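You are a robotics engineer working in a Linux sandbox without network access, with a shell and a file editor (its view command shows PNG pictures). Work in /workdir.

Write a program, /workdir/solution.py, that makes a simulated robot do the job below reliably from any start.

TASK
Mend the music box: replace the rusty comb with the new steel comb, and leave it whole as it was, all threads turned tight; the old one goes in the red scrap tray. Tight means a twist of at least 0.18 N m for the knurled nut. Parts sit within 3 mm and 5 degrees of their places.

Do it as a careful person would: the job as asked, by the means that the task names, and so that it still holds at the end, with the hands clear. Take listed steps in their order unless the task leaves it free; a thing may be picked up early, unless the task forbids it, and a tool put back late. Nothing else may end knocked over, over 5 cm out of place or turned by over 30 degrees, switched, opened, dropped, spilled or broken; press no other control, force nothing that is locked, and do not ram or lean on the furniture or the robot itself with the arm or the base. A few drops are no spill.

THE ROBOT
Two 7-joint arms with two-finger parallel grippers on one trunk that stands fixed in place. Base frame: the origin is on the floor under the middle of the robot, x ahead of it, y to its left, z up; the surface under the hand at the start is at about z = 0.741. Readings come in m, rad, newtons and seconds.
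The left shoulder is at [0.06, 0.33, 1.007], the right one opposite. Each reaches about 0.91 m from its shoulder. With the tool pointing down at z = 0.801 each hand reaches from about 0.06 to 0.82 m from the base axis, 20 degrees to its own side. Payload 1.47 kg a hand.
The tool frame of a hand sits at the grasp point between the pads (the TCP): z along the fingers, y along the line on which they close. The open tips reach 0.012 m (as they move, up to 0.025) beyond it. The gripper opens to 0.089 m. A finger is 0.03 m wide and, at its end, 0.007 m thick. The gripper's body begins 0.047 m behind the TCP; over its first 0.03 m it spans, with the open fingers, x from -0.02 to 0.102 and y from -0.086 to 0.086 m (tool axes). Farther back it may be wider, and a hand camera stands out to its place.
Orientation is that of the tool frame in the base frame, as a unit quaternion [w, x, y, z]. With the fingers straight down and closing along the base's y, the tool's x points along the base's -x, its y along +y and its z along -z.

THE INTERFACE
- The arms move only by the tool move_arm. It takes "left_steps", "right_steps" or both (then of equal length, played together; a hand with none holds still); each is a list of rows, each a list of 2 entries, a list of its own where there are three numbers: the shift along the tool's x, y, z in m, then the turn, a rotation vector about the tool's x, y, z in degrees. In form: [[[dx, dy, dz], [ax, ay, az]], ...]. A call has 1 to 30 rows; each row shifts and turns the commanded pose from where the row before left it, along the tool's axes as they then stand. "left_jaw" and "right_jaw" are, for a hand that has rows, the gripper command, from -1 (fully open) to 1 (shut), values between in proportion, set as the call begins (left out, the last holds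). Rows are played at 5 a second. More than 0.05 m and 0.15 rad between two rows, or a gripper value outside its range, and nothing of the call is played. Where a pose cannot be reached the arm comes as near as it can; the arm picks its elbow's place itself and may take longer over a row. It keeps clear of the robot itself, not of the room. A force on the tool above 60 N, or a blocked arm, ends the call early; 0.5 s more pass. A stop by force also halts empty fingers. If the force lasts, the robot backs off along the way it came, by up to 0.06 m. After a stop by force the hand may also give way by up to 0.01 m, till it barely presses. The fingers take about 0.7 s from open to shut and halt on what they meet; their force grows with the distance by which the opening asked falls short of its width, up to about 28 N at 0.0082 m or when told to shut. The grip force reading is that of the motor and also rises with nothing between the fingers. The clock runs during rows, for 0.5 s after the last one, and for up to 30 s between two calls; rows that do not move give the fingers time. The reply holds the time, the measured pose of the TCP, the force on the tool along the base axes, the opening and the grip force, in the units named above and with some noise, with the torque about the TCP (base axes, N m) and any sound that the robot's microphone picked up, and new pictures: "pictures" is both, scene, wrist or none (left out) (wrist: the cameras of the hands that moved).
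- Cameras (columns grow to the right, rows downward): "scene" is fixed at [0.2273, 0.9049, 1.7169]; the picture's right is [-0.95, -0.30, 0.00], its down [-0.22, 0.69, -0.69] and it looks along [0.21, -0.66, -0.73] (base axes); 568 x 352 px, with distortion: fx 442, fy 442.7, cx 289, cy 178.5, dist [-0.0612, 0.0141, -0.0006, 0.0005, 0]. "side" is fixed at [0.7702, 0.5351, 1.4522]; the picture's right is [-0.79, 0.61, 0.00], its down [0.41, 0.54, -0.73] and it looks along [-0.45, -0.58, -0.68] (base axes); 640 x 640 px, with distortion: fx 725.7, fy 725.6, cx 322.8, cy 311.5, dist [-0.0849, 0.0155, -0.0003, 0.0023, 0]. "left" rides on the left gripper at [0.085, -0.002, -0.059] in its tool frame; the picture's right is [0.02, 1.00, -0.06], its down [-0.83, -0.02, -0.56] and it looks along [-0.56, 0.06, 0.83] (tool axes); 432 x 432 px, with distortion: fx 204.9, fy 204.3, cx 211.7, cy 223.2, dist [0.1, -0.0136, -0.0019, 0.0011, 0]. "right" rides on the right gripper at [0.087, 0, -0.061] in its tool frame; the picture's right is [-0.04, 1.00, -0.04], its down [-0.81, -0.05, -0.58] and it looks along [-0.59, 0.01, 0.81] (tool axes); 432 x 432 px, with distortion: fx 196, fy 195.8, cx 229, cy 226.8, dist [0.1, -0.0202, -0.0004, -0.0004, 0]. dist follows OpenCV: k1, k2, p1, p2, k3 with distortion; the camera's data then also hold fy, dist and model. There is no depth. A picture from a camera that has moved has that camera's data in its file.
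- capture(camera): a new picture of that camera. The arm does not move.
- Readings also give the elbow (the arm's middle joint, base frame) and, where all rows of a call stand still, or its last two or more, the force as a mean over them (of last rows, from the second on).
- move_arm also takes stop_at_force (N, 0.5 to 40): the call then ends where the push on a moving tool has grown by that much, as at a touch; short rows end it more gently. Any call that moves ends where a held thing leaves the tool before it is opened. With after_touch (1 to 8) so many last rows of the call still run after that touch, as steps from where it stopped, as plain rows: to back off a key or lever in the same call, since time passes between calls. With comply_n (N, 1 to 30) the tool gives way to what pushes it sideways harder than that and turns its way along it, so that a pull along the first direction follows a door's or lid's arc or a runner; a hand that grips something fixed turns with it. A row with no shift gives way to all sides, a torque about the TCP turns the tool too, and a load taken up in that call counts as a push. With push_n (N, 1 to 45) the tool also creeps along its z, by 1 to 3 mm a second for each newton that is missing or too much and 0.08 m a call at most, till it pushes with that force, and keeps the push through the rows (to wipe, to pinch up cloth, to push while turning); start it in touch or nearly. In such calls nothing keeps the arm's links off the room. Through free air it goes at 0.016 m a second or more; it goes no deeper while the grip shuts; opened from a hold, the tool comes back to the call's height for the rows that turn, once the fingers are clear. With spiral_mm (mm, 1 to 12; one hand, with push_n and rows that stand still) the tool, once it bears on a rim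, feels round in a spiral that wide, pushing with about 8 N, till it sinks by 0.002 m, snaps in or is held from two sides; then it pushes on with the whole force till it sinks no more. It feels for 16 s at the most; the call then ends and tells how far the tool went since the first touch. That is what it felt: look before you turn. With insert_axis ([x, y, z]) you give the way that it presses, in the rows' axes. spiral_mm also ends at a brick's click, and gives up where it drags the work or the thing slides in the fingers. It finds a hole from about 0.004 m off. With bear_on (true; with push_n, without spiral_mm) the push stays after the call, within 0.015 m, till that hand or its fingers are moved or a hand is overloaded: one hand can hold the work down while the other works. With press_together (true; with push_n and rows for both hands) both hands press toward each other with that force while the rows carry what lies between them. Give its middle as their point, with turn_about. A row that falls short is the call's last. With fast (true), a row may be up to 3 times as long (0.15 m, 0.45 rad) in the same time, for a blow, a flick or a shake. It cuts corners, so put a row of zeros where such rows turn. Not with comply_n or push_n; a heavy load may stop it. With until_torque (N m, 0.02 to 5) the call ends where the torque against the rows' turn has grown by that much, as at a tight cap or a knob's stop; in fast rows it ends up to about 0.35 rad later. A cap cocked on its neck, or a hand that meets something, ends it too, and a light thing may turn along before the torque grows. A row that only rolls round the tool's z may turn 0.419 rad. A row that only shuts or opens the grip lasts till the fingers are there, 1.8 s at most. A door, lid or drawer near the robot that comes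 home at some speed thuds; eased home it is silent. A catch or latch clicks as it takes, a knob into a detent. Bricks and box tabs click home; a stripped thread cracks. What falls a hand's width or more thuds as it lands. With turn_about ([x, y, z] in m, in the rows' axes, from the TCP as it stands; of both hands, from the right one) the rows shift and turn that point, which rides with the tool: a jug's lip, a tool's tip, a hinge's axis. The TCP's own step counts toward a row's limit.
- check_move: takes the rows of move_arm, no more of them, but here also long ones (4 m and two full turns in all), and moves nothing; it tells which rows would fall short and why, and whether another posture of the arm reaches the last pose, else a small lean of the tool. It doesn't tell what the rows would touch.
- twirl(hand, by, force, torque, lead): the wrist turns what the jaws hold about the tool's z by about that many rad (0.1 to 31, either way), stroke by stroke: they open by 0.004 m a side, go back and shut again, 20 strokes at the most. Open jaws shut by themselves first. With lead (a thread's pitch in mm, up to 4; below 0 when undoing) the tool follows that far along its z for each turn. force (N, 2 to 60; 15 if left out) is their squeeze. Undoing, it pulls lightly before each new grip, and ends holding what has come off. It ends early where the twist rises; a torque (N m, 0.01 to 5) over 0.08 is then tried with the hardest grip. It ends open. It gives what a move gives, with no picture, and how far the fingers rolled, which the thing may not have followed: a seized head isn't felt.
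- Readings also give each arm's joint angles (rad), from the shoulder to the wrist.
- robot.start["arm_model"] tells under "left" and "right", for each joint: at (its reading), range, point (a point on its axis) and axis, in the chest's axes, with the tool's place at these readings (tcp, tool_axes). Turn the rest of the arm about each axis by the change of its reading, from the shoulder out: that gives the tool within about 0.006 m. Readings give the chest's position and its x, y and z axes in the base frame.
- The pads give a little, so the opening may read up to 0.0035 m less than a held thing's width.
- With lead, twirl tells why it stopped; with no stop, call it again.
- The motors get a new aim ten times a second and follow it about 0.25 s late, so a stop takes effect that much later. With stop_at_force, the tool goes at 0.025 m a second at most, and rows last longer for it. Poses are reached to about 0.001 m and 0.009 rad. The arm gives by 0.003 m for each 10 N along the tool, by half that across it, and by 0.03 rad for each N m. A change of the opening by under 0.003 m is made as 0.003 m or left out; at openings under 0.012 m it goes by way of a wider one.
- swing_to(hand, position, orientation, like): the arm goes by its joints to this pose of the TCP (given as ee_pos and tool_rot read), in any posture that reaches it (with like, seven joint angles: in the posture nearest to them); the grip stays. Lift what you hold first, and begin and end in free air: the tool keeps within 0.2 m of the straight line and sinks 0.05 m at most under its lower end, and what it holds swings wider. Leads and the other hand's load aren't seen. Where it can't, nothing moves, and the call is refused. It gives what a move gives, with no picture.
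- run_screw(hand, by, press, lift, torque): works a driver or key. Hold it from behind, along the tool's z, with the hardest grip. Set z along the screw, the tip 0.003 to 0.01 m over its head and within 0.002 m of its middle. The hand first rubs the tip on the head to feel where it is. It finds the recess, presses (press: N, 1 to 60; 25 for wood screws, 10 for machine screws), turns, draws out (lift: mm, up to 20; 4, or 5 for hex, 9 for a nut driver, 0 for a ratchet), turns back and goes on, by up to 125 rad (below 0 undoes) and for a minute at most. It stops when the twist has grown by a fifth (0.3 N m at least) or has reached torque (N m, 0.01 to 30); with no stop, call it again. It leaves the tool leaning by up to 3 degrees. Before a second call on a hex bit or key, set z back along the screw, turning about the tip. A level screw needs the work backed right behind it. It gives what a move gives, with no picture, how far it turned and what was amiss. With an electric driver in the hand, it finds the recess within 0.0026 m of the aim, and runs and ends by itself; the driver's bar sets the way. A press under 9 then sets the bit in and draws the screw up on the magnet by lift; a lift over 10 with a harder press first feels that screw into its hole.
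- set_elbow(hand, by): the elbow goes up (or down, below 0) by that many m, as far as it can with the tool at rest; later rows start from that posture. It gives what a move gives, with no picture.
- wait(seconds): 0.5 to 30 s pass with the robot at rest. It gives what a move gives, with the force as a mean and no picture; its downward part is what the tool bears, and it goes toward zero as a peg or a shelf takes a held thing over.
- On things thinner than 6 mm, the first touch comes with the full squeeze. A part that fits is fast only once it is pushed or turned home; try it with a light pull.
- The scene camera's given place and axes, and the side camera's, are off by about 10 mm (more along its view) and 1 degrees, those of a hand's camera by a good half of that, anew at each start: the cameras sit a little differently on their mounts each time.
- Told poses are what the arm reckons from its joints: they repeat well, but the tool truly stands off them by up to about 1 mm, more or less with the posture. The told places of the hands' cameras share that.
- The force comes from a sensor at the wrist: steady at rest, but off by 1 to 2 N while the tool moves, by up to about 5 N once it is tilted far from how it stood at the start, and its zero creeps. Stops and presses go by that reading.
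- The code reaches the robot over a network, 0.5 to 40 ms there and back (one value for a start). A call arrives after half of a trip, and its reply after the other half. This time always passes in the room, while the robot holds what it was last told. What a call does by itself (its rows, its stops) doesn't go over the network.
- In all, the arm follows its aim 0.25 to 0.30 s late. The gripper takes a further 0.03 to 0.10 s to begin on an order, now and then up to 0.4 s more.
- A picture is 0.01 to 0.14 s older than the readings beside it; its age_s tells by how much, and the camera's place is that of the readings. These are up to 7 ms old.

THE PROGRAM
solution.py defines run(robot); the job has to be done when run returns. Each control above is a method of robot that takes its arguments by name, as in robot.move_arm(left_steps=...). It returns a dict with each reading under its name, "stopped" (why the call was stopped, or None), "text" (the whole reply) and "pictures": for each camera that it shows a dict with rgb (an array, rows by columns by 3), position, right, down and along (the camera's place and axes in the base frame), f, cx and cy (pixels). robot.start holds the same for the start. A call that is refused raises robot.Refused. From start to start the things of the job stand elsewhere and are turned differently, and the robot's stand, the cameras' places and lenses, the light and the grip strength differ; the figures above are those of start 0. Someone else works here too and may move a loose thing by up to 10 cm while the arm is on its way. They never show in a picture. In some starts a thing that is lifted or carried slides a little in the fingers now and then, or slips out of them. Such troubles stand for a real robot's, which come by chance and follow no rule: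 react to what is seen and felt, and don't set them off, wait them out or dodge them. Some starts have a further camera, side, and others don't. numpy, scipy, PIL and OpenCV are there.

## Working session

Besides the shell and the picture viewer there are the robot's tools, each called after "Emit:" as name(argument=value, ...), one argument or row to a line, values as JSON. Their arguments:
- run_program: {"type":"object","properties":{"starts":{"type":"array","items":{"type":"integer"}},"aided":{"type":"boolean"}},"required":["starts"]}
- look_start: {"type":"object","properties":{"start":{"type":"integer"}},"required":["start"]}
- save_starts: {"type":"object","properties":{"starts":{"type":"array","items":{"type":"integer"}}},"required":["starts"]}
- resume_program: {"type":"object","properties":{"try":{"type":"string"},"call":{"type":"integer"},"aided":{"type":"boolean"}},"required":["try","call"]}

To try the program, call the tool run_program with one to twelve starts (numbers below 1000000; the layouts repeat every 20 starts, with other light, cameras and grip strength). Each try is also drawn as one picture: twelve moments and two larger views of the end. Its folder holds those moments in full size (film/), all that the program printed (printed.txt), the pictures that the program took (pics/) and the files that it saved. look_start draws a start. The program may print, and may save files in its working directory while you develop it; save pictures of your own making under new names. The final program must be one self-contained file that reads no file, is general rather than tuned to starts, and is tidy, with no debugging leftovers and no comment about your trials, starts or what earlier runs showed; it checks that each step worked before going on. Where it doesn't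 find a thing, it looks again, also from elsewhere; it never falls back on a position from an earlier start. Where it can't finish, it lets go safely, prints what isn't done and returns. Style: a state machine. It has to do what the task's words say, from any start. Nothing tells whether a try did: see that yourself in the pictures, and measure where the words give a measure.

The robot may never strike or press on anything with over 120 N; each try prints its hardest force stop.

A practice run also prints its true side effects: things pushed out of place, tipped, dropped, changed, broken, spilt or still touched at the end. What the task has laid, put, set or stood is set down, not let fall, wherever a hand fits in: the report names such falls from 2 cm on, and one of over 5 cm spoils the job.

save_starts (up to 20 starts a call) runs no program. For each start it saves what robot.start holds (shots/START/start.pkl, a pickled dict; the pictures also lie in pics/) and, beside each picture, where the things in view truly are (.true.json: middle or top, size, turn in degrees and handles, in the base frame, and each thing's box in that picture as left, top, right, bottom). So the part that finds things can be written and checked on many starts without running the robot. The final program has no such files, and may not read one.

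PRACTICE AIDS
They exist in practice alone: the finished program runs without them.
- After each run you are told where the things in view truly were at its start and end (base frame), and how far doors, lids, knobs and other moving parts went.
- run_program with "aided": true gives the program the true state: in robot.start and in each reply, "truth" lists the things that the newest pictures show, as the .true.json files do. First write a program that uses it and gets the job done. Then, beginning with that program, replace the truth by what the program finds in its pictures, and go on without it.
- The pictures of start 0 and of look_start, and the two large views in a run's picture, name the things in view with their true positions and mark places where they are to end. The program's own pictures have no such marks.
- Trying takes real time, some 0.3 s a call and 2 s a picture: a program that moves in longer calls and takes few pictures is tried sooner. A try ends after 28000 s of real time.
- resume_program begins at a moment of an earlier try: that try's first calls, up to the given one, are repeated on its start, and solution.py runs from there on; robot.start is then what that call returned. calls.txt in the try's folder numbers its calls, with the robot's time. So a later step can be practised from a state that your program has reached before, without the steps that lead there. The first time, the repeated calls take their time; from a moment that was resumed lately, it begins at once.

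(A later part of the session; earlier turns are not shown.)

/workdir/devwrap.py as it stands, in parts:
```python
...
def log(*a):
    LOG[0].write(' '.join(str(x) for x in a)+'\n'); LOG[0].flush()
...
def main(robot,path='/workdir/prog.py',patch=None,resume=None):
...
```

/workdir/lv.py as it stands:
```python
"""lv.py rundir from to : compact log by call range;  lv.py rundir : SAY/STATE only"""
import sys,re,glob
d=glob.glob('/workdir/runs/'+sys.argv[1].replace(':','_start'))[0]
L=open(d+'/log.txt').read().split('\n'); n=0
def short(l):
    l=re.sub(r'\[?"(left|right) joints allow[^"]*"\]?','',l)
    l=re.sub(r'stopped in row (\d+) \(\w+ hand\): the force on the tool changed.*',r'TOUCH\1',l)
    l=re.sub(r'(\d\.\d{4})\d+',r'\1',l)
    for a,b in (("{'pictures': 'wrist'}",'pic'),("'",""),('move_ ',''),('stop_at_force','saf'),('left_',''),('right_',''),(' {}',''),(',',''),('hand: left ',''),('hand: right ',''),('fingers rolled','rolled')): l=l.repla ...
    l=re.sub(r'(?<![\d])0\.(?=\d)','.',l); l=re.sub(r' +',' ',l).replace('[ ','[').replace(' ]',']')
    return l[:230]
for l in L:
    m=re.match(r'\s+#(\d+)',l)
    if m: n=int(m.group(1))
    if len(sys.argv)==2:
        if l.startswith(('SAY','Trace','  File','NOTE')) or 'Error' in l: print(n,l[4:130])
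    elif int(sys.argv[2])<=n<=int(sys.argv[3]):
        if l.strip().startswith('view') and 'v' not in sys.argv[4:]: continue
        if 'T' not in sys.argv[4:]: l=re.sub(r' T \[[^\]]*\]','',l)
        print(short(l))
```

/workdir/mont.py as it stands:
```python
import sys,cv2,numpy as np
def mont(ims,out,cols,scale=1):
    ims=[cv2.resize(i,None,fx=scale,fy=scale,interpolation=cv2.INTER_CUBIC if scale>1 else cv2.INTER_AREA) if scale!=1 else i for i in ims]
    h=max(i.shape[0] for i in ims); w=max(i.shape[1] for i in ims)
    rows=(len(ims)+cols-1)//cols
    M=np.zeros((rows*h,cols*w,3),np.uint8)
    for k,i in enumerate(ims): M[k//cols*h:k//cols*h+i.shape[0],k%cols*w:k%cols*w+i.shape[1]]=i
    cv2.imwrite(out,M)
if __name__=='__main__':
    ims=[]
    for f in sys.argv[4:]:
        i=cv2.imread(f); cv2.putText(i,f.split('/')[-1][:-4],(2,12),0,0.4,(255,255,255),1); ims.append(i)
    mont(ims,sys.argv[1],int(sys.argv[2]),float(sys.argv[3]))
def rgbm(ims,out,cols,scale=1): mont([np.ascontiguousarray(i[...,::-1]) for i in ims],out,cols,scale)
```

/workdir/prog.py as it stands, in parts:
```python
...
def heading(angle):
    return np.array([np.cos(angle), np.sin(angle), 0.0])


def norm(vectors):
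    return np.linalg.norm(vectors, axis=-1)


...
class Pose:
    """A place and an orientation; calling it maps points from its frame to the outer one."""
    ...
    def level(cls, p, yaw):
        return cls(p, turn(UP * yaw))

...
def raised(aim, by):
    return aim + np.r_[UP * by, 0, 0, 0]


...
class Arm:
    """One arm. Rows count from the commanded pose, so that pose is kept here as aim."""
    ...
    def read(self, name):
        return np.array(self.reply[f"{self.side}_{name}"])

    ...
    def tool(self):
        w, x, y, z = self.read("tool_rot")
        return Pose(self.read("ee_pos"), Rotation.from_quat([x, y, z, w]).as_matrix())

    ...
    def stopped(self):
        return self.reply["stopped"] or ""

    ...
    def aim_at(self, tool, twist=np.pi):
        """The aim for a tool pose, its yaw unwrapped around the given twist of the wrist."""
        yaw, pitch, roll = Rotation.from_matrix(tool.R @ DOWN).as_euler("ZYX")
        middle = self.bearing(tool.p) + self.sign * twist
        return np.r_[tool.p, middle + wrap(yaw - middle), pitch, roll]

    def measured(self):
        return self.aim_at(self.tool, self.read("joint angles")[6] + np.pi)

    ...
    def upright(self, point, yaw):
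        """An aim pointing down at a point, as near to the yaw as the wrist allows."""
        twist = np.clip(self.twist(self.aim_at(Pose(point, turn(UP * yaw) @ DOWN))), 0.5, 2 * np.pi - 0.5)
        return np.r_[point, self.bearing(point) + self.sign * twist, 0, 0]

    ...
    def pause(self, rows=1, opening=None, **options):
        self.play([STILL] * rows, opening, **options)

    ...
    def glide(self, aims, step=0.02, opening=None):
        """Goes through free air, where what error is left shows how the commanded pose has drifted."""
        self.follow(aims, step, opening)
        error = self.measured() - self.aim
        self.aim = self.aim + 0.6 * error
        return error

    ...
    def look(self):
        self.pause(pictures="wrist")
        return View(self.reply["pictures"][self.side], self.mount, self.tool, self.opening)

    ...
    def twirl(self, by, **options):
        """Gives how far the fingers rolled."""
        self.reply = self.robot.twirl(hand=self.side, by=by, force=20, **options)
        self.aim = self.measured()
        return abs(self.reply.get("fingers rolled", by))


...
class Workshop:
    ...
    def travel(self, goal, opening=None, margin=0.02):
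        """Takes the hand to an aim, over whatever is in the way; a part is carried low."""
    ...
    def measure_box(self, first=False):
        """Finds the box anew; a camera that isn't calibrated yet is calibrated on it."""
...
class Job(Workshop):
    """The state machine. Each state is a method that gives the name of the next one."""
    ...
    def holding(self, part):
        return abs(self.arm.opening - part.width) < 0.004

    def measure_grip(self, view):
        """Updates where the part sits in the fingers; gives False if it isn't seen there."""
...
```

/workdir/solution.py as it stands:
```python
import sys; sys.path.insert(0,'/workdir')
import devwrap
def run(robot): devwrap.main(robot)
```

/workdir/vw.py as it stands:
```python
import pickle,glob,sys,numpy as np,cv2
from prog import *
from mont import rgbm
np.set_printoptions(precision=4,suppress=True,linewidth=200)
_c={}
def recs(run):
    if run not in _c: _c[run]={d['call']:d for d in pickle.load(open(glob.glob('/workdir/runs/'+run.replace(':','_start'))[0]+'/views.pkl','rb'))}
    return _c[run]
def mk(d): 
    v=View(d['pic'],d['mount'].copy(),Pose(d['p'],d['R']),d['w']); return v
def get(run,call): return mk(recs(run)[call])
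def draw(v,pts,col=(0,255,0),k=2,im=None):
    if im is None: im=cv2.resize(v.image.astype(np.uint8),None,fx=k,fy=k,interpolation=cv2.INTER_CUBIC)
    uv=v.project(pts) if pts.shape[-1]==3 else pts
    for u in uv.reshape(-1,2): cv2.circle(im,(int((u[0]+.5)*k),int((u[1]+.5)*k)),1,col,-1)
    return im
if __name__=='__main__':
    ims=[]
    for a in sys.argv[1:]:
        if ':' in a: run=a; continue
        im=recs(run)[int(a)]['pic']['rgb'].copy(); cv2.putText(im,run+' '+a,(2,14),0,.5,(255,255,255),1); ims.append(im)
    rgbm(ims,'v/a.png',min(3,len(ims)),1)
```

```bash
cd /workdir; cp prog.py v1_prog.py; for s in 0 21 22 23 25 26 27 31 32 36 38 39; do echo "== $s" $(python3 lv.py 011:$s | grep ":\|rise\|grope" | cut -c1-60 | tr '\n' ';'); done; for s in 22 23 25; do grep -B3 -A1 "left the tool" runs/011_start$s/log.txt | grep -v "view\|SAY\|fit"| cut -c1-330; done
```

```text
== 0 24 rise 3.0;207 rise -0.1;241 rise -0.1;
== 21 24 rise 1.3;220 rise -0.1;253 rise -0.2;
== 22 24 rise 3.6;189 put_on: the steel comb won't go onto the studs;192 carry: stopped in row 23 (left hand): the held thing lef;210 locate: the steel comb isn't where it was;227 Not done: steel comb onto the studs, clamp bar onto the ;
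== 23 24 rise 2.3;42 carry: stopped in row 4 (left hand): the held thing left ;102 carry: stopped in row 7 (left hand): the held thing left;117 Not done: clamp bar aside, rusty comb into the tray, ste;
== 25 24 rise -5.8;144 carry: stopped in row 9 (left hand): the held thing left;230 rise 0.9;265 rise 1.0;
== 26 24 rise -3.5;222 rise 0.1;254 rise 0.1;
== 27 24 rise -1.2;165 grope True 1;191 grope True 1;230 rise 0.0;262 rise -0.1;
== 31 24 rise 2.8;184 grope True 6;243 rise -0.1;274 rise -0.1;
== 32 24 rise 1.1;180 grope True 1;217 rise 0.0;236 grope True 1;253 rise -0.3;
== 36 24 rise -3.1;202 rise -0.2;221 grope True 1;238 rise -0.3;
== 38 24 rise -1.6;216 grope True 1;234 rise 0.4;253 grope True 1;270 rise 0.2;
== 39 25 rise 4.7;210 rise 0.1;253 grope True 12;270 rise 0.2;
   #192 763.6 move_ l n23 {} p [0.5365, -0.0441, 0.874] F [-0.2, -0.7, 0.5] T [0.11, -0.03, 0.01] w 0.0 j [ 0.7  0.5  0.  -0.4] stopped in row 23 (left hand): the held thing left the tool; the commanded pose is now the measured one 
STATE recover call 192 t 763.6 [([0.562, -0.03, 0.8], -63.0, 122)] grip [ 0.1  0.1 32.3]
   #40 227.8 move_ l n30 {} p [0.4052, 0.0538, 0.8373] F [-0.6, -0.1, 0.0] T [0.01, -0.08, 0.02] w 0.0269 j [ 1.7  0.2 -1.   0.5]  
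   #41 234.3 move_ l n30 {} p [0.3595, 0.0371, 0.7934] F [-0.5, 0.0, 0.1] T [0.01, -0.07, 0.03] w 0.0269 j [ 1.4  0.2 -0.6 -2.2]  
   #42 235.8 move_ l n4 {} p [0.3549, 0.035, 0.7885] F [-0.7, -0.1, 0.9] T [0.02, -0.1, 0.02] w 0.0 j [ 1.3  0.2 -0.5 -2.5] stopped in row 4 (left hand): the held thing left the tool; the commanded pose is now the measured one 
STATE recover call 42 t 235.8 [([0.348, 0.037, 0.753], 72.0, 0), ([0.454, -0.003, 0.833], -88.0, 0)] grip [-0.   0.1 27.2]
--
   #102 555.2 move_ l n24 {} p [0.4103, 0.0731, 0.8556] F [-0.6, 0.2, 0.5] T [-0.02, -0.09, -0.01] w 0.0 j [ 0.2  0.1  0.5 -0.9] stopped in row 7 (left hand): the held thing left the tool; the commanded pose is now the measured one 
STATE recover call 102 t 555.2 [([0.35, 0.066, 0.754], -44.0, 90)] grip [ 0.   0.3 28.2]
   #144 632.4 move_ l n30 {} p [0.4542, 0.1419, 0.8092] F [-0.3, -0.3, -0.3] T [0.06, -0.02, 0.02] w 0.0 j [ 0.8  0.2 -0.3 -2. ] stopped in row 9 (left hand): the held thing left the tool; the commanded pose is now the measured one 
STATE recover call 144 t 632.4 [([0.464, 0.143, 0.743], -147.0, 0)] grip [-0.2 -0.4 30.4]
```

```bash
cd /workdir && python3 lv.py 011:22 140 176 T | grep -v "n1 p\|n3 p"; python3 vw.py 011:22 $(python3 -c "
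from vw import *
print(*[c for c,d in recs('011:22').items() if d['state']=='put_on'][1:2],197,210)") 011:23 107
```

```text
 #140 674.0 l n12 {jaw: -1.0} p [.5028 -.0533 .938] F [.3 -.6 1.1] T [.09 .04 -.01] w .0888 j [1. .4 -.3 1.7] 
 calib [.5222 -.0186 .7476] 29.42 s .9487 e .84 h .00 [.0001 .0019 -.0004 -.0081 .004 .0032 .0083]
STATE search call 141 t 674.7 [([.526 .273 .753] 34.0 0)] grip [-.3 -.4 30.3]
 #142 680.6 l n25 {jaw: -1.0} p [.4999 .2274 .9176] F [.0 -.3 .8] T [.05 .0 -.01] w .0888 j [.7 0. -.5 1.3] 
 fit [143] n89 h2 [.5341 .2603 .7464] yaw -55.9 tilt .0 d [-.3 -.1 -1.2] e .55 h 1.00
 fit [143] n89 h2 [.5341 .2602 .7464] yaw 124.1 tilt .0 d [-.3 -.2 -1.2] e .81 h 1.00
 fit [143] n89 h2 [.5162 .2481 .7474] yaw 124.3 tilt .0 d [-.2 .9 -.2] e .57 h .00
 fit [143] n89 h2 [.4951 .1202 .7792] yaw -62.5 tilt .0 d [.3 -1. 0.] e .63 h .09
 fit [143] n89 h2 [.4951 .1202 .7792] yaw 117.7 tilt .0 d [.3 -1. 0.] e .52 h .09
 fit [143] n89 h2 [.5785 .1139 .7791] yaw -150.2 tilt .0 d [-.3 1.1 -.1] e .51 h .00
STATE locate call 143 t 681.4 [([.526 .273 .753] 34.0 0)] grip [-.3 -.4 30.3]
 #144 684.4 l n6 {jaw: -1.0} p [.4929 .2326 .8861] F [.2 -.8 .8] T [.12 .02 .0] w .0888 j [.7 0. -.5 .8] 
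 #146 686.9 l n6 {jaw: .3016} p [.5333 .2606 .8217] F [.0 -.4 1.0] T [.06 -.01 .0] w .0308 j [.7 .3 -.6 .6] 
 fit [145 147] n89 h2 [.5343 .26 .7466] yaw 124.0 tilt .0 d [.2 -.2 .2] e .78 h 1.00
STATE grasp call 147 t 687.6 [([.526 .273 .753] 34.0 0)] grip [0. 0. 29.7]
 #149 691.5 l n12 {saf: 5} p [.5342 .2602 .776] F [.0 -.6 1.0] T [.09 .0 .0] w .0308 j [.6 .4 -.5 .5] 
 #150 693.0 l n4 {jaw: 1.0} p [.5341 .2602 .7761] F [-.14 -.75 1.29] T [.18 -.12 -.01] w .0168 j [.6 .4 -.5 .5] 
 fit [151] n89 h2 [.5347 .2601 .7471] yaw 124.3 tilt .0 d [.3 0. .5] e .85 h 1.00
 fit [151] n89 h2 [.5345 .26 .747] yaw 124.3 tilt .0 d [.2 -0. -.1] e .85 h 1.00
STATE lift call 151 t 693.8 [([.526 .273 .753] 34.0 0)] grip [.3 .2 29.1]
 #152 695.4 l n5 {saf: 12} p [.5338 .26 .7881] F [-.3 -1.0 -1.2] T [.13 -.04 .0] w .0168 j [.6 .4 -.5 .5] 
STATE carry call 152 t 695.4 [([.525 .273 .765] 34.0 0)] grip [.3 .2 29.1]
 fit [153] n89 h2 [.5345 .2599 .7591] yaw 124.3 tilt .0 d [.1 .1 0.] e .83 h 1.00
 fit [153] n89 h2 [.5345 .2599 .759] yaw 124.3 tilt .0 d [0. 0. -0.] e .83 h 1.00
 #154 702.9 l n30 p [.5365 .0374 .8585] F [.1 -.6 -1.4] T [.09 .02 .0] w .0168 j [.7 .4 -.2 -.1] 
 #155 705.4 l n10 p [.5373 -.0439 .8703] F [-.1 -.9 -1.3] T [.13 -.01 .01] w .0168 j [.8 .6 -.1 -.4] 
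STATE put_on call 155 t 705.4 [([.551 -.037 .847] -61.0 0)] grip [.3 .2 29.1]
 fit [156] n170 h0 [.5224 -.018 .7476] yaw 29.1 tilt .0 d [.1 .6 0.] e .87 h .00
 fit [158] n89 h2 [.5225 -.0184 .8413] yaw 29.2 tilt .2 d [-.4 .2 -.1] e .88 h 1.00
 fit [158] n89 h2 [.5226 -.0186 .8415] yaw 29.2 tilt .2 d [-.3 .1 .2] e .86 h 1.00
 #162 716.5 l n27 {saf: 6} p [.5227 -.0186 .8297] F [-.2 -1.0 -1.0] T [.14 -.03 .0] w .0168 j [.7 .5 -.1 -.5] TOUCH26
 #165 719.7 l n5 {saf: 6} p [.5227 -.0184 .8296] F [-.2 -.8 -1.0] T [.1 -.02 .0] w .0168 j [.7 .5 -.1 -.5] TOUCH4
 #168 723.0 l n5 {saf: 6} p [.5226 -.0184 .8295] F [-.2 -.5 -1.2] T [.09 -.02 .0] w .0168 j [.7 .5 -.1 -.5] TOUCH4
 #171 727.0 l n5 {saf: 6} p [.5225 -.0184 .8295] F [.0 -1.1 -.8] T [.15 .0 .0] w .0168 j [.7 .5 -.1 -.5] TOUCH4
 #174 730.2 l n5 {saf: 6} p [.5226 -.0184 .8295] F [.3 -.6 -1.1] T [.1 .05 .0] w .0168 j [.7 .5 -.1 -.5] TOUCH4Traceback (most recent call last):
  File "/workdir/vw.py", line 21, in <module>
    im=recs(run)[int(a)]['pic']['rgb'].copy(); cv2.putText(im,run+' '+a,(2,14),0,.5,(255,255,255),1); ims.append(im)
       ~~~~~~~~~^^^^^^^^
KeyError: 197
```

View /workdir/v/a.png

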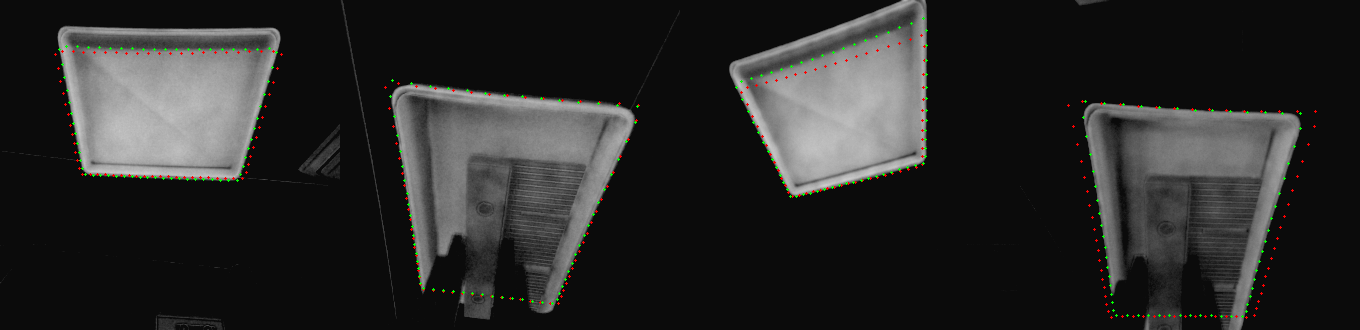

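```bash
cd /workdir
cat > drop_data.py <<'EOF'
import sys; sys.path.insert(0,'/workdir')
import devwrap, numpy as np
def patch(P,job,log):
    rng=np.random.default_rng(int(abs(job.arms[0].aim[:3].sum())*1e5))
    def carry(self):
        part,arm=self.part,self.arm
        self.measure_grip(arm.look())
        side=rng.uniform(-1,1)*np.radians(100)+np.pi
        if part.toothed: side=(1 if part.metal=='steel' else -1)*np.radians(rng.uniform(50,170))
        d=P.heading(side); edge=min(0.13/abs(d[1]),(0.044 if d[0]<0 else .1)/abs(d[0]))+(0.01 if part.round else 0.03)
        p=part.seat.p*[1,1,0]+d*edge*rng.uniform(0.03,1)
        pose=self.box@P.Pose.level(p+P.UP*(P.STUD_TIP*self.scale+0.011),rng.normal()*P.norm(p)*3)
        aim=arm.aim_at(pose@self.grip)
        if part.round: aim[3]=arm.aim[3]-0.3*arm.sign
        self.travel(aim)
        log('NOTE drop',part.name,pose.p.round(4).tolist(),'at',p.round(3))
        arm.pause(8,opening=part.width+0.006)
        return after(self)
    def after(self):
        part,arm=self.part,self.arm
        self.held=None; part.pose=None; part.on_studs=False; part.sure=False
        arm.glide([P.raised(arm.aim,0.04)])
        self.measure_box(); self.steps.pop(0)
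        if not self.steps or self.steps[0][1]==P.STUDS and self.part.metal!='steel': return 'done'
        if self.place==P.TRAY: self.steps[0]=(self.part,P.ASIDE)
        return 'locate' if self.part.sure else 'search'
    rec=P.Job.recover
    def recover(self):
        if self.held and not self.holding(self.held):
            log('NOTE drop',self.part.name,self.arm.tool.p.tolist(),'real'); return after(self)
        return rec(self)
    P.Job.carry=carry; P.Job.recover=recover
def run(robot): devwrap.main(robot,patch=patch)
EOF
cp drop_data.py solution.py; python3 -c "
from vw import *
print([(c,d['state']) for c,d in recs('011:22').items() if c>190]);print([(c,d['state']) for c,d in recs('011:23').items() if c>100])"
```

```text
[(191, 'carry'), (201, 'search'), (203, 'search'), (208, 'locate'), (210, 'locate'), (217, 'search'), (219, 'search'), (221, 'search'), (223, 'search'), (225, 'search'), (227, 'search')]
[(101, 'carry'), (107, 'search'), (109, 'search'), (111, 'search'), (113, 'search'), (115, 'search'), (117, 'search')]
```

Emit:
run_program(
  starts=[1,2,3,4,5,8,9,10,13,14,15,17],
  aided=true,
)

```text
start 1: the program ran to its end; ended at 611 s after 160 calls; force stops 0; side effects: tune comb old was dropped, not set down; picture: runs/012_start1/film.png
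truly, at the start (base frame, m): cylinder music box middle [0.357, 0.003, 0.785], turned -106.0 degrees; steel comb middle [0.541, 0.128, 0.748], turned 25.0 degrees; brass clamp bar middle [0.328, 0.011, 0.811], turned -106.0 degrees; knurled nut middle [0.338, 0.044, 0.826], turned 168.0 degrees; knurled nut middle [0.319, -0.021, 0.824], turned -106.0 degrees; rusty comb middle [0.344, 0.007, 0.801], turned -106.0 degrees; red scrap tray top [0.436, -0.254, 0.746], turned -98.0 degrees; red scrap tray middle [0.436, -0.254, 0.753], turned -98.0 degrees; round polish tin middle [0.778, -0.452, 0.757], turned 73.0 degrees; leaflet middle [0.738, -0.007, 0.884], turned -99.0 degrees
truly, at the end (base frame, m):

start 2: the program ran to its end; ended at 682 s after 171 calls; force stops 0; side effects: tune comb old was dropped, not set down; picture: runs/012_start2/film.png
truly, at the start (base frame, m): cylinder music box middle [0.547, -0.004, 0.789], turned -60.0 degrees; steel comb middle [0.526, 0.273, 0.753], turned 34.0 degrees; brass clamp bar middle [0.522, -0.018, 0.813], turned -60.0 degrees; knurled nut middle [0.507, 0.009, 0.825], turned 150.0 degrees; knurled nut middle [0.538, -0.046, 0.825], turned -60.0 degrees; rusty comb middle [0.536, -0.011, 0.803], turned -60.0 degrees; red scrap tray top [0.586, -0.297, 0.751], turned -71.0 degrees; red scrap tray middle [0.586, -0.297, 0.758], turned -71.0 degrees; leaflet middle [0.785, 0.054, 0.89], turned -82.0 degrees
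truly, at the end (base frame, m):

start 3: the program ran to its end; ended at 695 s after 183 calls; force stops 0; side effects: tune nut0 on the floor; tune comb old was dropped, not set down; picture: runs/012_start3/film.png
truly, at the start (base frame, m): cylinder music box middle [0.485, 0.034, 0.791], turned -88.0 degrees; steel comb middle [0.565, 0.326, 0.751], turned -80.0 degrees; brass clamp bar middle [0.452, 0.033, 0.819], turned -88.0 degrees; knurled nut middle [0.451, 0.07, 0.833], turned 161.0 degrees; knurled nut middle [0.454, -0.003, 0.833], turned -88.0 degrees; rusty comb middle [0.47, 0.034, 0.808], turned -88.0 degrees; red scrap tray top [0.417, -0.309, 0.748], turned -83.0 degrees; red scrap tray middle [0.417, -0.309, 0.755], turned -83.0 degrees
truly, at the end (base frame, m):

start 4: the program ran to its end; ended at 683 s after 167 calls; force stops 0; side effects: tune comb old was dropped, not set down; picture: runs/012_start4/film.png
truly, at the start (base frame, m): cylinder music box middle [0.395, 0.055, 0.782], turned -57.0 degrees; steel comb middle [0.409, 0.325, 0.743], turned 84.0 degrees; brass clamp bar middle [0.369, 0.038, 0.808], turned -57.0 degrees; knurled nut middle [0.35, 0.067, 0.822], turned -179.0 degrees; knurled nut middle [0.388, 0.008, 0.821], turned -57.0 degrees; rusty comb middle [0.383, 0.047, 0.798], turned -57.0 degrees; red scrap tray top [0.432, -0.21, 0.741], turned -104.0 degrees; leaflet middle [0.678, 0.174, 0.872], turned -94.0 degrees; red scrap tray middle [0.432, -0.21, 0.747], turned -104.0 degrees
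truly, at the end (base frame, m): cylinder music box middle [0.395, 0.055, 0.782], turned -57.0 degrees; steel comb middle [0.252, 0.036, 0.749], turned -80.0 degrees; brass clamp bar middle [0.261, -0.08, 0.741], turned -43.0 degrees; knurled nut middle [0.337, -0.024, 0.745], turned 177.0 degrees; knurled nut middle [0.401, -0.034, 0.782], turned 167.0 degrees; rusty comb middle [0.286, -0.019, 0.741], turned -75.0 degrees; red scrap tray top [0.432, -0.21, 0.741], turned -104.0 degrees; red scrap tray middle [0.432, -0.21, 0.747], turned -104.0 degrees; leaflet middle [0.678, 0.174, 0.872], turned -94.0 degrees; grooved post middle [0.311, -0.726, 0.781], turned -134.0 degrees; grooved post middle [0.485, -0.69, 0.781], turned -138.0 degrees
lift: stopped in row 10 (left hand): the held thing left the tool; the

start 5: the program ran to its end; ended at 659 s after 163 calls; force stops 0; side effects: none; picture: runs/012_start5/film.png
truly, at the start (base frame, m): cylinder music box middle [0.417, -0.021, 0.783], turned -25.0 degrees; steel comb middle [0.462, 0.202, 0.743], turned 179.0 degrees; brass clamp bar middle [0.404, -0.05, 0.811], turned -25.0 degrees; knurled nut middle [0.372, -0.035, 0.824], turned -25.0 degrees; knurled nut middle [0.437, -0.065, 0.824], turned -25.0 degrees; rusty comb middle [0.411, -0.035, 0.799], turned -25.0 degrees; red scrap tray top [0.452, -0.303, 0.741], turned -95.0 degrees; red scrap tray middle [0.452, -0.303, 0.748], turned -95.0 degrees; leaflet middle [0.684, 0.052, 0.86], turned -89.0 degrees
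truly, at the end (base frame, m): 
carry: stopped in row 5 (left hand): the held thing left the tool; the

start 8: the program ran to its end; ended at 766 s after 160 calls; force stops 0; side effects: none; picture: runs/012_start8/film.png
truly, at the start (base frame, m): cylinder music box middle [0.417, 0.135, 0.793], turned -94.0 degrees; steel comb middle [0.592, 0.121, 0.754], turned 56.0 degrees; brass clamp bar middle [0.386, 0.137, 0.821], turned -94.0 degrees; knurled nut middle [0.388, 0.173, 0.834], turned -94.0 degrees; knurled nut middle [0.383, 0.102, 0.835], turned 70.0 degrees; rusty comb middle [0.403, 0.136, 0.81], turned -94.0 degrees; red scrap tray top [0.477, -0.158, 0.751], turned -106.0 degrees; red scrap tray middle [0.477, -0.158, 0.758], turned -106.0 degrees
truly, at the end (base frame, m): cylinder music box middle [0.417, 0.135, 0.793], turned -94.0 degrees; steel comb middle [0.592, 0.121, 0.754], turned 56.0 degrees; brass clamp bar middle [0.385, 0.138, 0.821], turned -94.0 degrees; knurled nut middle [0.102, 0.154, 0.058], turned 119.0 degrees; knurled nut middle [0.385, 0.125, 0.834], turned -53.0 degrees; rusty comb middle [0.402, 0.137, 0.81], turned -94.0 degrees; red scrap tray top [0.477, -0.158, 0.751], turned -106.0 degrees; grooved post middle [0.401, -0.716, 0.792], turned -88.0 degrees; grooved post middle [0.476, -0.714, 0.792], turned -93.0 degrees; red scrap tray middle [0.477, -0.158, 0.758], turned -106.0 degrees
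grasp: the clamp bar isn't between the fingers|the clamp bar isn't in sight|Not done: clamp bar aside, rusty comb into the tray, steel comb onto t

start 9: the program ran to its end; ended at 616 s after 157 calls; force stops 0; side effects: tune comb old was dropped, not set down; picture: runs/012_start9/film.png
truly, at the start (base frame, m): cylinder music box middle [0.555, -0.046, 0.782], turned -95.0 degrees; steel comb middle [0.458, 0.195, 0.742], turned -134.0 degrees; brass clamp bar middle [0.523, -0.043, 0.809], turned -95.0 degrees; knurled nut middle [0.526, -0.007, 0.824], turned -81.0 degrees; knurled nut middle [0.52, -0.079, 0.823], turned -95.0 degrees; rusty comb middle [0.54, -0.045, 0.798], turned -95.0 degrees; red scrap tray top [0.46, -0.305, 0.739], turned -85.0 degrees; red scrap tray middle [0.46, -0.305, 0.746], turned -85.0 degrees
truly, at the end (base frame, m): cylinder music box middle [0.555, -0.046, 0.782], turned -95.0 degrees; steel comb middle [0.462, -0.018, 0.759], turned -95.0 degrees; brass clamp bar middle [0.401, -0.006, 0.74], turned -111.0 degrees; knurled nut middle [0.578, 0.138, 0.744], turned -48.0 degrees; knurled nut middle [0.373, -0.007, 0.749], turned -27.0 degrees; rusty comb middle [0.439, -0.057, 0.742], turned -97.0 degrees; red scrap tray top [0.46, -0.305, 0.739], turned -85.0 degrees; red scrap tray middle [0.46, -0.305, 0.746], turned -85.0 degrees; leaflet middle [0.818, 0.061, 0.874], turned -87.0 degrees

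start 10: the program ran to its end; ended at 123 s after 57 calls; force stops 0; side effects: none; picture: runs/012_start10/film.png
truly, at the start (base frame, m): cylinder music box middle [0.562, -0.005, 0.775], turned -88.0 degrees; steel comb middle [0.606, 0.284, 0.739], turned -92.0 degrees; brass clamp bar middle [0.533, -0.006, 0.801], turned -88.0 degrees; knurled nut middle [0.532, 0.027, 0.813], turned -1.0 degrees; knurled nut middle [0.535, -0.039, 0.813], turned -88.0 degrees; rusty comb middle [0.549, -0.006, 0.79], turned -88.0 degrees; red scrap tray top [0.521, -0.295, 0.737], turned -84.0 degrees; red scrap tray middle [0.521, -0.295, 0.745], turned -84.0 degrees; round polish tin middle [0.783, -0.437, 0.748], turned -153.0 degrees; leaflet middle [0.853, 0.025, 0.869], turned -91.0 degrees
truly, at the end (base frame, m): cylinder music box middle [0.562, -0.005, 0.775], turned -88.0 degrees; steel comb middle [0.606, 0.284, 0.739], turned -92.0 degrees; brass clamp bar middle [0.533, -0.006, 0.801], turned -88.0 degrees; knurled nut middle [0.532, 0.027, 0.813], turned -1.0 degrees; knurled nut middle [0.535, -0.039, 0.813], turned -88.0 degrees; rusty comb middle [0.549, -0.006, 0.79], turned -88.0 degrees; red scrap tray top [0.521, -0.295, 0.737], turned -84.0 degrees; red scrap tray middle [0.521, -0.295, 0.745], turned -84.0 degrees
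the music box can't be made out|Not done: the whole job

start 13: the program ran to its end; ended at 560 s after 155 calls; force stops 0; side effects: tune comb old was dropped, not set down; picture: runs/012_start13/film.png
truly, at the start (base frame, m): cylinder music box middle [0.503, 0.115, 0.775], turned -117.0 degrees; steel comb middle [0.632, 0.353, 0.737], turned -45.0 degrees; brass clamp bar middle [0.476, 0.129, 0.8], turned -117.0 degrees; knurled nut middle [0.491, 0.159, 0.814], turned -162.0 degrees; knurled nut middle [0.461, 0.099, 0.813], turned -7.0 degrees; rusty comb middle [0.49, 0.122, 0.79], turned -117.0 degrees; red scrap tray top [0.546, -0.217, 0.735], turned -101.0 degrees; red scrap tray middle [0.546, -0.217, 0.742], turned -101.0 degrees
truly, at the end (base frame, m): cylinder music box middle [0.502, 0.116, 0.775], turned -117.0 degrees; steel comb middle [0.518, 0.179, 0.792], turned -107.0 degrees; brass clamp bar middle [0.385, 0.232, 0.736], turned -136.0 degrees; knurled nut middle [0.383, 0.264, 0.739], turned -24.0 degrees; knurled nut middle [0.443, 0.057, 0.775], turned -115.0 degrees; rusty comb middle [0.417, -0.018, 0.757], turned -121.0 degrees; red scrap tray top [0.546, -0.217, 0.735], turned -101.0 degrees; red scrap tray middle [0.546, -0.217, 0.742], turned -101.0 degrees; leaflet middle [0.856, 0.013, 0.859], turned -82.0 degrees

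start 14: the program ran to its end; ended at 562 s after 162 calls; force stops 0; side effects: none; picture: runs/012_start14/film.png
truly, at the start (base frame, m): cylinder music box middle [0.459, -0.033, 0.781], turned -105.0 degrees; steel comb middle [0.401, 0.21, 0.742], turned 25.0 degrees; brass clamp bar middle [0.43, -0.025, 0.808], turned -105.0 degrees; knurled nut middle [0.439, 0.009, 0.821], turned 138.0 degrees; knurled nut middle [0.42, -0.059, 0.822], turned 0.0 degrees; rusty comb middle [0.446, -0.029, 0.797], turned -105.0 degrees; red scrap tray top [0.564, -0.273, 0.74], turned -88.0 degrees; red scrap tray middle [0.564, -0.273, 0.747], turned -88.0 degrees; leaflet middle [0.8, -0.073, 0.871], turned -65.0 degrees
truly, at the end (base frame, m):

start 15: the program ran to its end; ended at 814 s after 164 calls; force stops 0; side effects: none; picture: runs/012_start15/film.png
truly, at the start (base frame, m): cylinder music box middle [0.464, -0.072, 0.776], turned -114.0 degrees; steel comb middle [0.563, 0.163, 0.74], turned 88.0 degrees; brass clamp bar middle [0.438, -0.06, 0.8], turned -114.0 degrees; knurled nut middle [0.452, -0.031, 0.812], turned -114.0 degrees; knurled nut middle [0.425, -0.089, 0.813], turned 3.0 degrees; rusty comb middle [0.452, -0.066, 0.79], turned -114.0 degrees; red scrap tray top [0.424, -0.332, 0.738], turned -91.0 degrees; red scrap tray middle [0.424, -0.332, 0.745], turned -91.0 degrees; leaflet middle [0.758, -0.108, 0.877], turned -105.0 degrees
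truly, at the end (base frame, m): cylinder music box middle [0.408, -0.018, 0.776], turned 135.0 degrees; steel comb middle [0.562, 0.172, 0.74], turned 86.0 degrees; brass clamp bar middle [0.427, 0.003, 0.8], turned 135.0 degrees; knurled nut middle [0.451, -0.021, 0.819], turned 20.0 degrees; knurled nut middle [0.405, 0.025, 0.813], turned -120.0 degrees; rusty comb middle [0.416, -0.008, 0.79], turned 134.0 degrees; red scrap tray top [0.424, -0.332, 0.738], turned -91.0 degrees; red scrap tray middle [0.424, -0.332, 0.745], turned -91.0 degrees
as been moved|unscrew: the left nut didn't come off|the left nut isn't in sight|Not done: left nut aside, right nut aside, clamp bar aside, rusty comb

start 17: the program ran to its end; ended at 587 s after 164 calls; force stops 0; side effects: none; picture: runs/012_start17/film.png
truly, at the start (base frame, m): cylinder music box middle [0.549, -0.006, 0.788], turned -103.0 degrees; steel comb middle [0.418, 0.234, 0.748], turned 173.0 degrees; brass clamp bar middle [0.518, 0.001, 0.815], turned -103.0 degrees; knurled nut middle [0.526, 0.036, 0.828], turned -103.0 degrees; knurled nut middle [0.51, -0.034, 0.828], turned -103.0 degrees; rusty comb middle [0.535, -0.002, 0.804], turned -103.0 degrees; red scrap tray top [0.567, -0.266, 0.746], turned -74.0 degrees; red scrap tray middle [0.567, -0.266, 0.752], turned -74.0 degrees
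truly, at the end (base frame, m): 
carry: stopped in row 19 (left hand): the held thing left the tool; th
```

```bash
cd /workdir && grep calib runs/012_start10/log.txt | cut -c1-150| head -5; python3 lv.py 012:15 | head -5; python3 lv.py 012:15 17 38 T | grep -v "n1 p\|n3 p" | cut -c1-200; python3 vw.py 012:10 14 16 012:15 26
```

```text
STATE calibrate call 12 t 17.3  grip None
      calib [0.2023 0.4406 0.7536] -6.01 s 1.0366 e -0.08 h 0.05 [ 0.0035  0.0004  0.0021 -0.0063  0.001  -0.0025  0.0056]
      calib [0.2637 0.4357 0.7498] 174.61 s 1.0493 e -0.08 h 0.06 [ 0.0069  0.004   0.0035  0.0123 -0.0034 -0.0165  0.0033]
      calib [0.2121 0.4512 0.7433] -6.25 s 1.0544 e -0.06 h 0.00 [ 0.0032 -0.0024 -0.0006 -0.0135  0.0004 -0.0004  0.0049]
      calib [0.2864 0.4462 0.7133] 173.41 s 1.1877 e -0.04 h 0.03 [-0.0003 -0.0007 -0.0038  0.0157 -0.0001  0.0016  0.009 ]
24  rise 3.6
25 left nut aside
96 unscrew: the left nut didn't come off
115 locate: the box has been moved
127 unscrew: the left nut didn't come off
 #17 33.6 l n12 {jaw: -1.0} p [.4027 -.0646 .9315] F [.1 .4 -.1] T [-.06 .02 .0] w .0887 j [1. .2 -.2 .9] 
 calib [.439 -.0604 .7312] -24.60 s .9509 e .81 h .92 [-.0011 -.0044 -.0034 .0031 -.0051 .0143 .0046]
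 #19 40.3 l n23 {jaw: .7303} p [.4395 -.0604 .8719] F [-.1 .0 .1] T [.0 -.01 .0] w .0119 j [.7 .3 .1 -1.2] 
 fit [20] n170 h0 [.439 -.06 .7312] yaw -24.5 tilt .0 d [-.1 .3 0.] e .77 h .00
 #21 43.5 l n9 {saf: 4} p [.4395 -.0599 .838] F [.3 .2 .2] T [-.02 .04 .0] w .0119 j [.7 .4 .1 -1.2] 
 #22 46.4 l n28 {saf: 3} p [.4397 -.0603 .8299] F [-.1 .2 .6] T [-.02 -.01 .0] w .0119 j [.7 .4 .1 -1.2] TOUCH12
 #23 47.4 l n2 p [.4397 -.0603 .8299] F [-.09 .2 .48] T [-.02 .0 .0] w .0119 j [.7 .4 .1 -1.2] 
 #24 49.0 l n5 p [.4396 -.0605 .8767] F [.1 .0 -.4] T [-.01 .01 .0] w .0119 j [.7 .3 .1 -1.2] 
NOTE rise 3.6
STATE begin_step call 25 t 49.7 [([.452 -.031 .812] -114.0 0) ([.425 -.089 .813] 3.0 0)] grip None
SAY left nut aside
STATE locate call 25 t 49.7 [([.452 -.031 .812] -114.0 0) ([.425 -.089 .813] 3.0 0)] grip None
 #26 51.5 l n4 {jaw: .1298} p [.4524 -.0306 .8778] F [.2 -.1 -.2] T [.0 .04 .0] w .0389 j [.7 .3 .1 -1.2] 
 fit [27] n170 h0 [.439 -.0603 .7348] yaw -24.5 tilt .0 d [-0. 0. 0.] e .87 h .00
STATE grasp call 27 t 52.3 [([.452 -.031 .812] -114.0 0) ([.425 -.089 .813] 3.0 0)] grip [0. 0. 27.7]
 #29 56.0 l n12 {saf: 5} p [.4529 -.0309 .8334] F [.1 .1 .0] T [-.03 .01 .01] w .0389 j [.7 .4 .1 -1.2] 
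STATE unscrew call 29 t 56.0 [([.452 -.031 .812] -114.0 0) ([.425 -.089 .813] 3.0 0)] grip [0. 0. 27.7]
 #30 99.3 twirl l n0 {by: -16 force: 20 lead: -1.1} p [.4539 -.0284 .8267] F [.0 .05 -.05] T [-.02 -.01 .0] w .0371 j [1.6 .6 -.9 2.6] it turns too hard or the strokes slip at about .96 N m [rolled: -
 #31 100.9 l n4 {jaw: 1.0} p [.4539 -.0284 .8267] F [-.11 .02 .24] T [-.07 -.08 -.07] w .0244 j [1.6 .6 -.9 2.6] 
 #33 103.6 l n7 {saf: 7} p [.4539 -.0284 .8267] F [-.2 .4 -.1] T [-.04 .16 -.1] w .0244 j [1.6 .6 -.9 2.6] TOUCH5
 #35 105.8 l n3 {jaw: .1298} p [.4539 -.0285 .8267] F [-.07 .09 -.15] T [-.01 -.01 .0] w .038 j [1.6 .6 -.9 2.6] 
 #36 186.7 twirl l n0 {by: -16 force: 20 lead: -1.1} p [.45 -.0217 .8309] F [.35 .37 .08] T [-.09 .04 .0] w .0847 j [1. .4 -.3 .7] it turns too hard or the strokes slip at about .56 N m [rolled: -3.56
 #37 188.7 l n4 {jaw: 1.0} p [.45 -.0218 .831] F [.31 .25 .43] T [.19 .11 -.03] w .0244 j [1. .4 -.3 .7] Traceback (most recent call last):
  File "/workdir/vw.py", line 21, in <module>
    im=recs(run)[int(a)]['pic']['rgb'].copy(); cv2.putText(im,run+' '+a,(2,14),0,.5,(255,255,255),1); ims.append(im)
       ~~~~~~~~~^^^^^^^^
KeyError: 14
```

View /workdir/v/a.png

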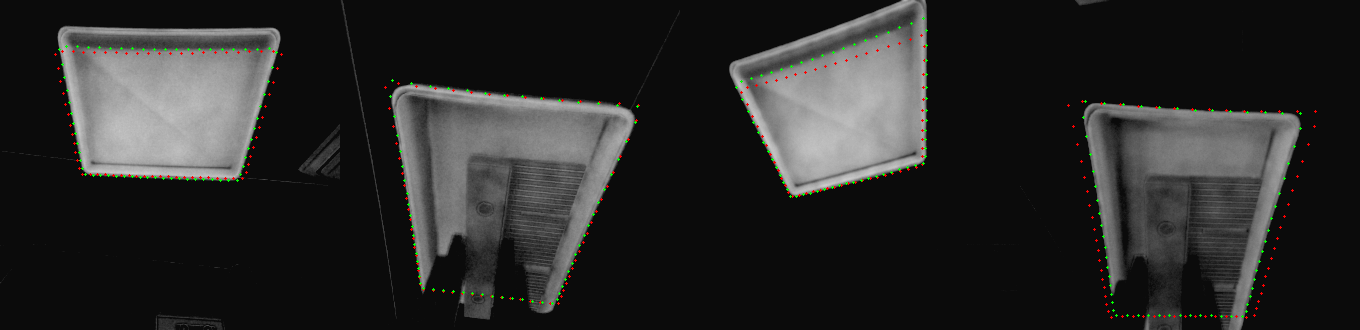

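```bash
cd /workdir && sed -i "s/        im=recs(run)\[int(a)\]/        a=str(min(recs(run),key=lambda c:abs(c-int(a)))); im=recs(run)[int(a)]/" vw.py && grep twirl runs/012_start15/log.txt | head -4 | sed 's/{.*}//' | cut -c1-300; echo; grep -h twirl runs/01[12]_start*/log.txt | grep -o "\] [a-z][^\[]*\['fingers" | sort | uniq -c | sort -rn | head -8; ls runs/012_start15/film; python3 vw.py 012:10 3 4 12 012:15 27; python3 lv.py 012:10 1 13 | grep -v "#"
```

```text
   #30 99.3 twirl l n0  p [0.4539, -0.0284, 0.8267] F [0.0, 0.05, -0.05] T [-0.02, -0.01, 0.0] w 0.0371 j [ 1.6  0.6 -0.9  2.6] it turns too hard, or the strokes slip, at about 0.96 N m ['fingers rolled: -4.573', 'strokes: 6']
   #36 186.7 twirl l n0  p [0.45, -0.0217, 0.8309] F [0.35, 0.37, 0.08] T [-0.09, 0.04, 0.0] w 0.0847 j [ 1.   0.4 -0.3  0.7] it turns too hard, or the strokes slip, at about 0.56 N m ['fingers rolled: -3.56', 'strokes: 7']
   #42 237.1 twirl l n0  p [0.4486, -0.0219, 0.8308] F [0.53, 0.36, -0.08] T [-0.08, 0.05, 0.0] w 0.0365 j [ 1.   0.4 -0.3  0.8] it turns too hard, or the strokes slip, at about 0.53 N m ['fingers rolled: -2.67', 'strokes: 6']
   #48 305.4 twirl l n0  p [0.45, -0.0219, 0.8316] F [0.63, 0.26, -0.09] T [-0.06, 0.09, 0.0] w 0.0368 j [ 1.   0.4 -0.3  1.2]  ['fingers rolled: -6.632', 'strokes: 8']

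     32 ] it has come off its thread and is still held ['fingers
     20 ] the twist at the wrist rose to the torque asked for ['fingers
      1 ] the jaws are shut, and hold nothing ['fingers
      1 ] it turns too hard, or the strokes slip, at about 0.96 N m ['fingers
      1 ] it turns too hard, or the strokes slip, at about 0.56 N m ['fingers
      1 ] it turns too hard, or the strokes slip, at about 0.53 N m ['fingers
00_0s.png
01_17s.png
02_40s.png
03_51s.png
04_106s.png
05_237s.png
06_413s.png
07_489s.png
08_566s.png
09_653s.png
10_770s.png
11_814s.png
 fit [11 12] n138 h0 [.5174 -.2988 .741] yaw 5.1 tilt .0 d [0. -0. 0.] e .86 h .00
STATE calibrate call 12 t 17.3 grip None
```

View /workdir/v/a.png

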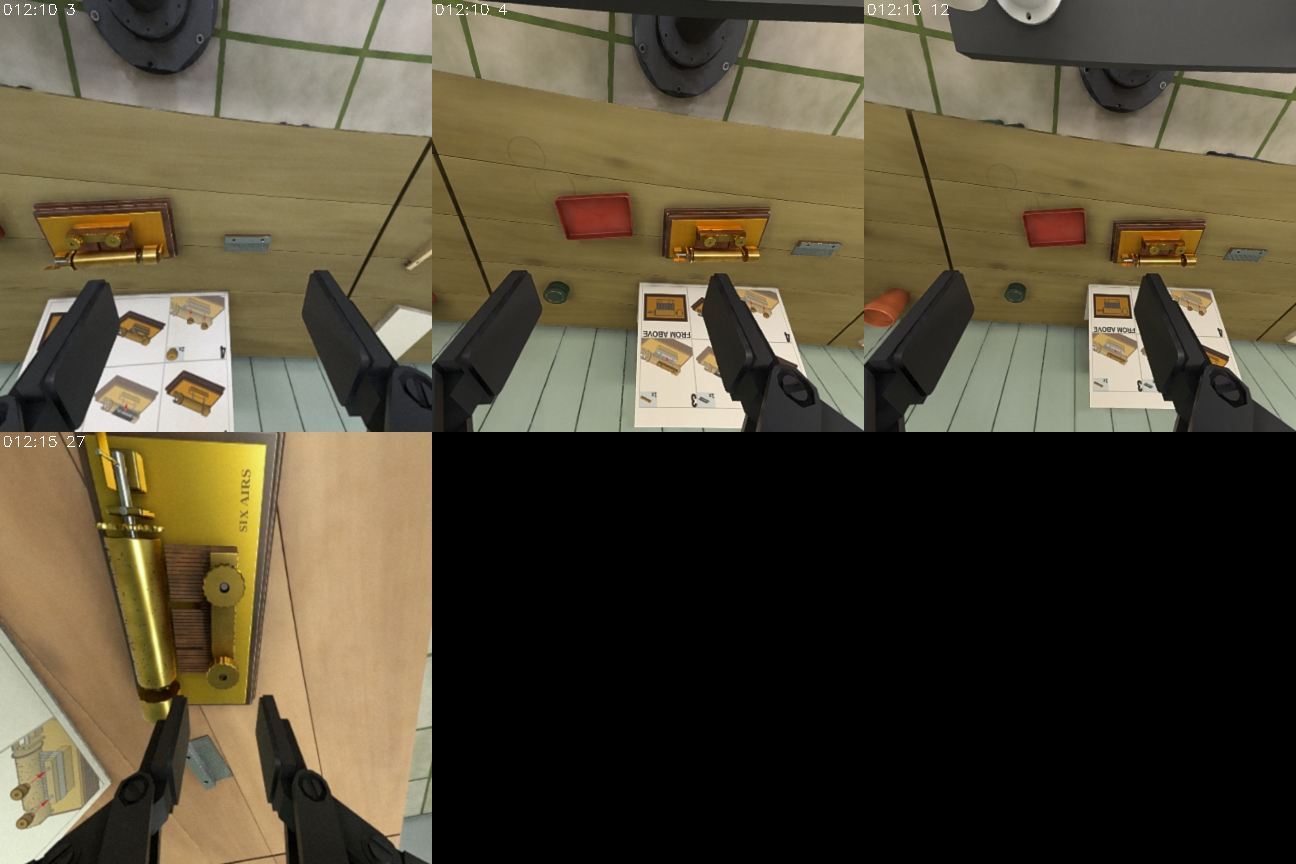

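```bash
cd /workdir && cat > solution.py <<'EOF'
import sys; sys.path.insert(0,'/workdir')
from prog import *
np.set_printoptions(precision=4,suppress=True,linewidth=200)
def run(robot):
    a=Arm(robot,'left')
    def show(tag):
        a.pause(1,pictures='wrist'); r=a.reply
        print(tag,a.measured(),a.read('joint angles').round(2),[(t['centre'][2],t['yaw']) for t in r['truth'] if t['name'] in('knurled nut','cylinder music box')][:2])
    show('start')
    for by in (-3,-3,-3):
        r=a.twirl(by,lead=-1.1); show('%.2f %s %s'%(r,a.reply['strokes'],a.stopped[-12:]))
EOF
```

```text
(no output)
```

Emit:
resume_program(
  try="012_start15",
  call=29,
  aided=true,
)

```text
start 15: the program ran to its end; ended at 117 s after 7 calls; force stops 0; side effects: none; picture: runs/013_start15/film.png
truly, at the start (base frame, m): cylinder music box middle [0.464, -0.072, 0.776], turned -114.0 degrees; steel comb middle [0.563, 0.163, 0.74], turned 88.0 degrees; brass clamp bar middle [0.438, -0.06, 0.8], turned -114.0 degrees; knurled nut middle [0.452, -0.031, 0.812], turned -114.0 degrees; knurled nut middle [0.425, -0.089, 0.813], turned 3.0 degrees; rusty comb middle [0.452, -0.066, 0.79], turned -114.0 degrees; red scrap tray top [0.424, -0.332, 0.738], turned -91.0 degrees; red scrap tray middle [0.424, -0.332, 0.745], turned -91.0 degrees; leaflet middle [0.758, -0.108, 0.877], turned -105.0 degrees
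truly, at the end (base frame, m): cylinder music box middle [0.464, -0.072, 0.776], turned -114.0 degrees; steel comb middle [0.563, 0.163, 0.74], turned 88.0 degrees; brass clamp bar middle [0.438, -0.06, 0.8], turned -114.0 degrees; knurled nut middle [0.452, -0.03, 0.814], turned 41.0 degrees; knurled nut middle [0.425, -0.089, 0.813], turned 3.0 degrees; rusty comb middle [0.452, -0.066, 0.79], turned -114.0 degrees; red scrap tray top [0.424, -0.332, 0.738], turned -91.0 degrees; leaflet middle [0.758, -0.108, 0.877], turned -105.0 degrees; red scrap tray middle [0.424, -0.332, 0.745], turned -91.0 degrees
start [ 0.4528 -0.0308  0.8334  1.1416  0.0012  0.0055] [ 0.68  0.38  0.07  1.95 -0.03  0.82 -1.24] [(0.776, -114.0), (0.812, -114.0)]
3.00 2  [ 0.4519 -0.0308  0.8337  4.1387  0.001  -0.0018] [ 1.07  0.4  -0.35  1.96  0.18  0.82  1.61] [(0.776, -114.0), (0.813, 57.0)]
3.00 3  [ 0.452  -0.0314  0.8344  5.0506 -0.0039 -0.0021] [ 1.16  0.41 -0.44  1.96  0.24  0.83  2.49] [(0.776, -114.0), (0.813, -131.0)]
3.00 3  [ 0.4518 -0.0305  0.8346  4.915  -0.0072  0.0007] [ 1.28  0.44 -0.59  1.96  0.32  0.84  2.29] [(0.776, -114.0), (0.814, 41.0)]
```

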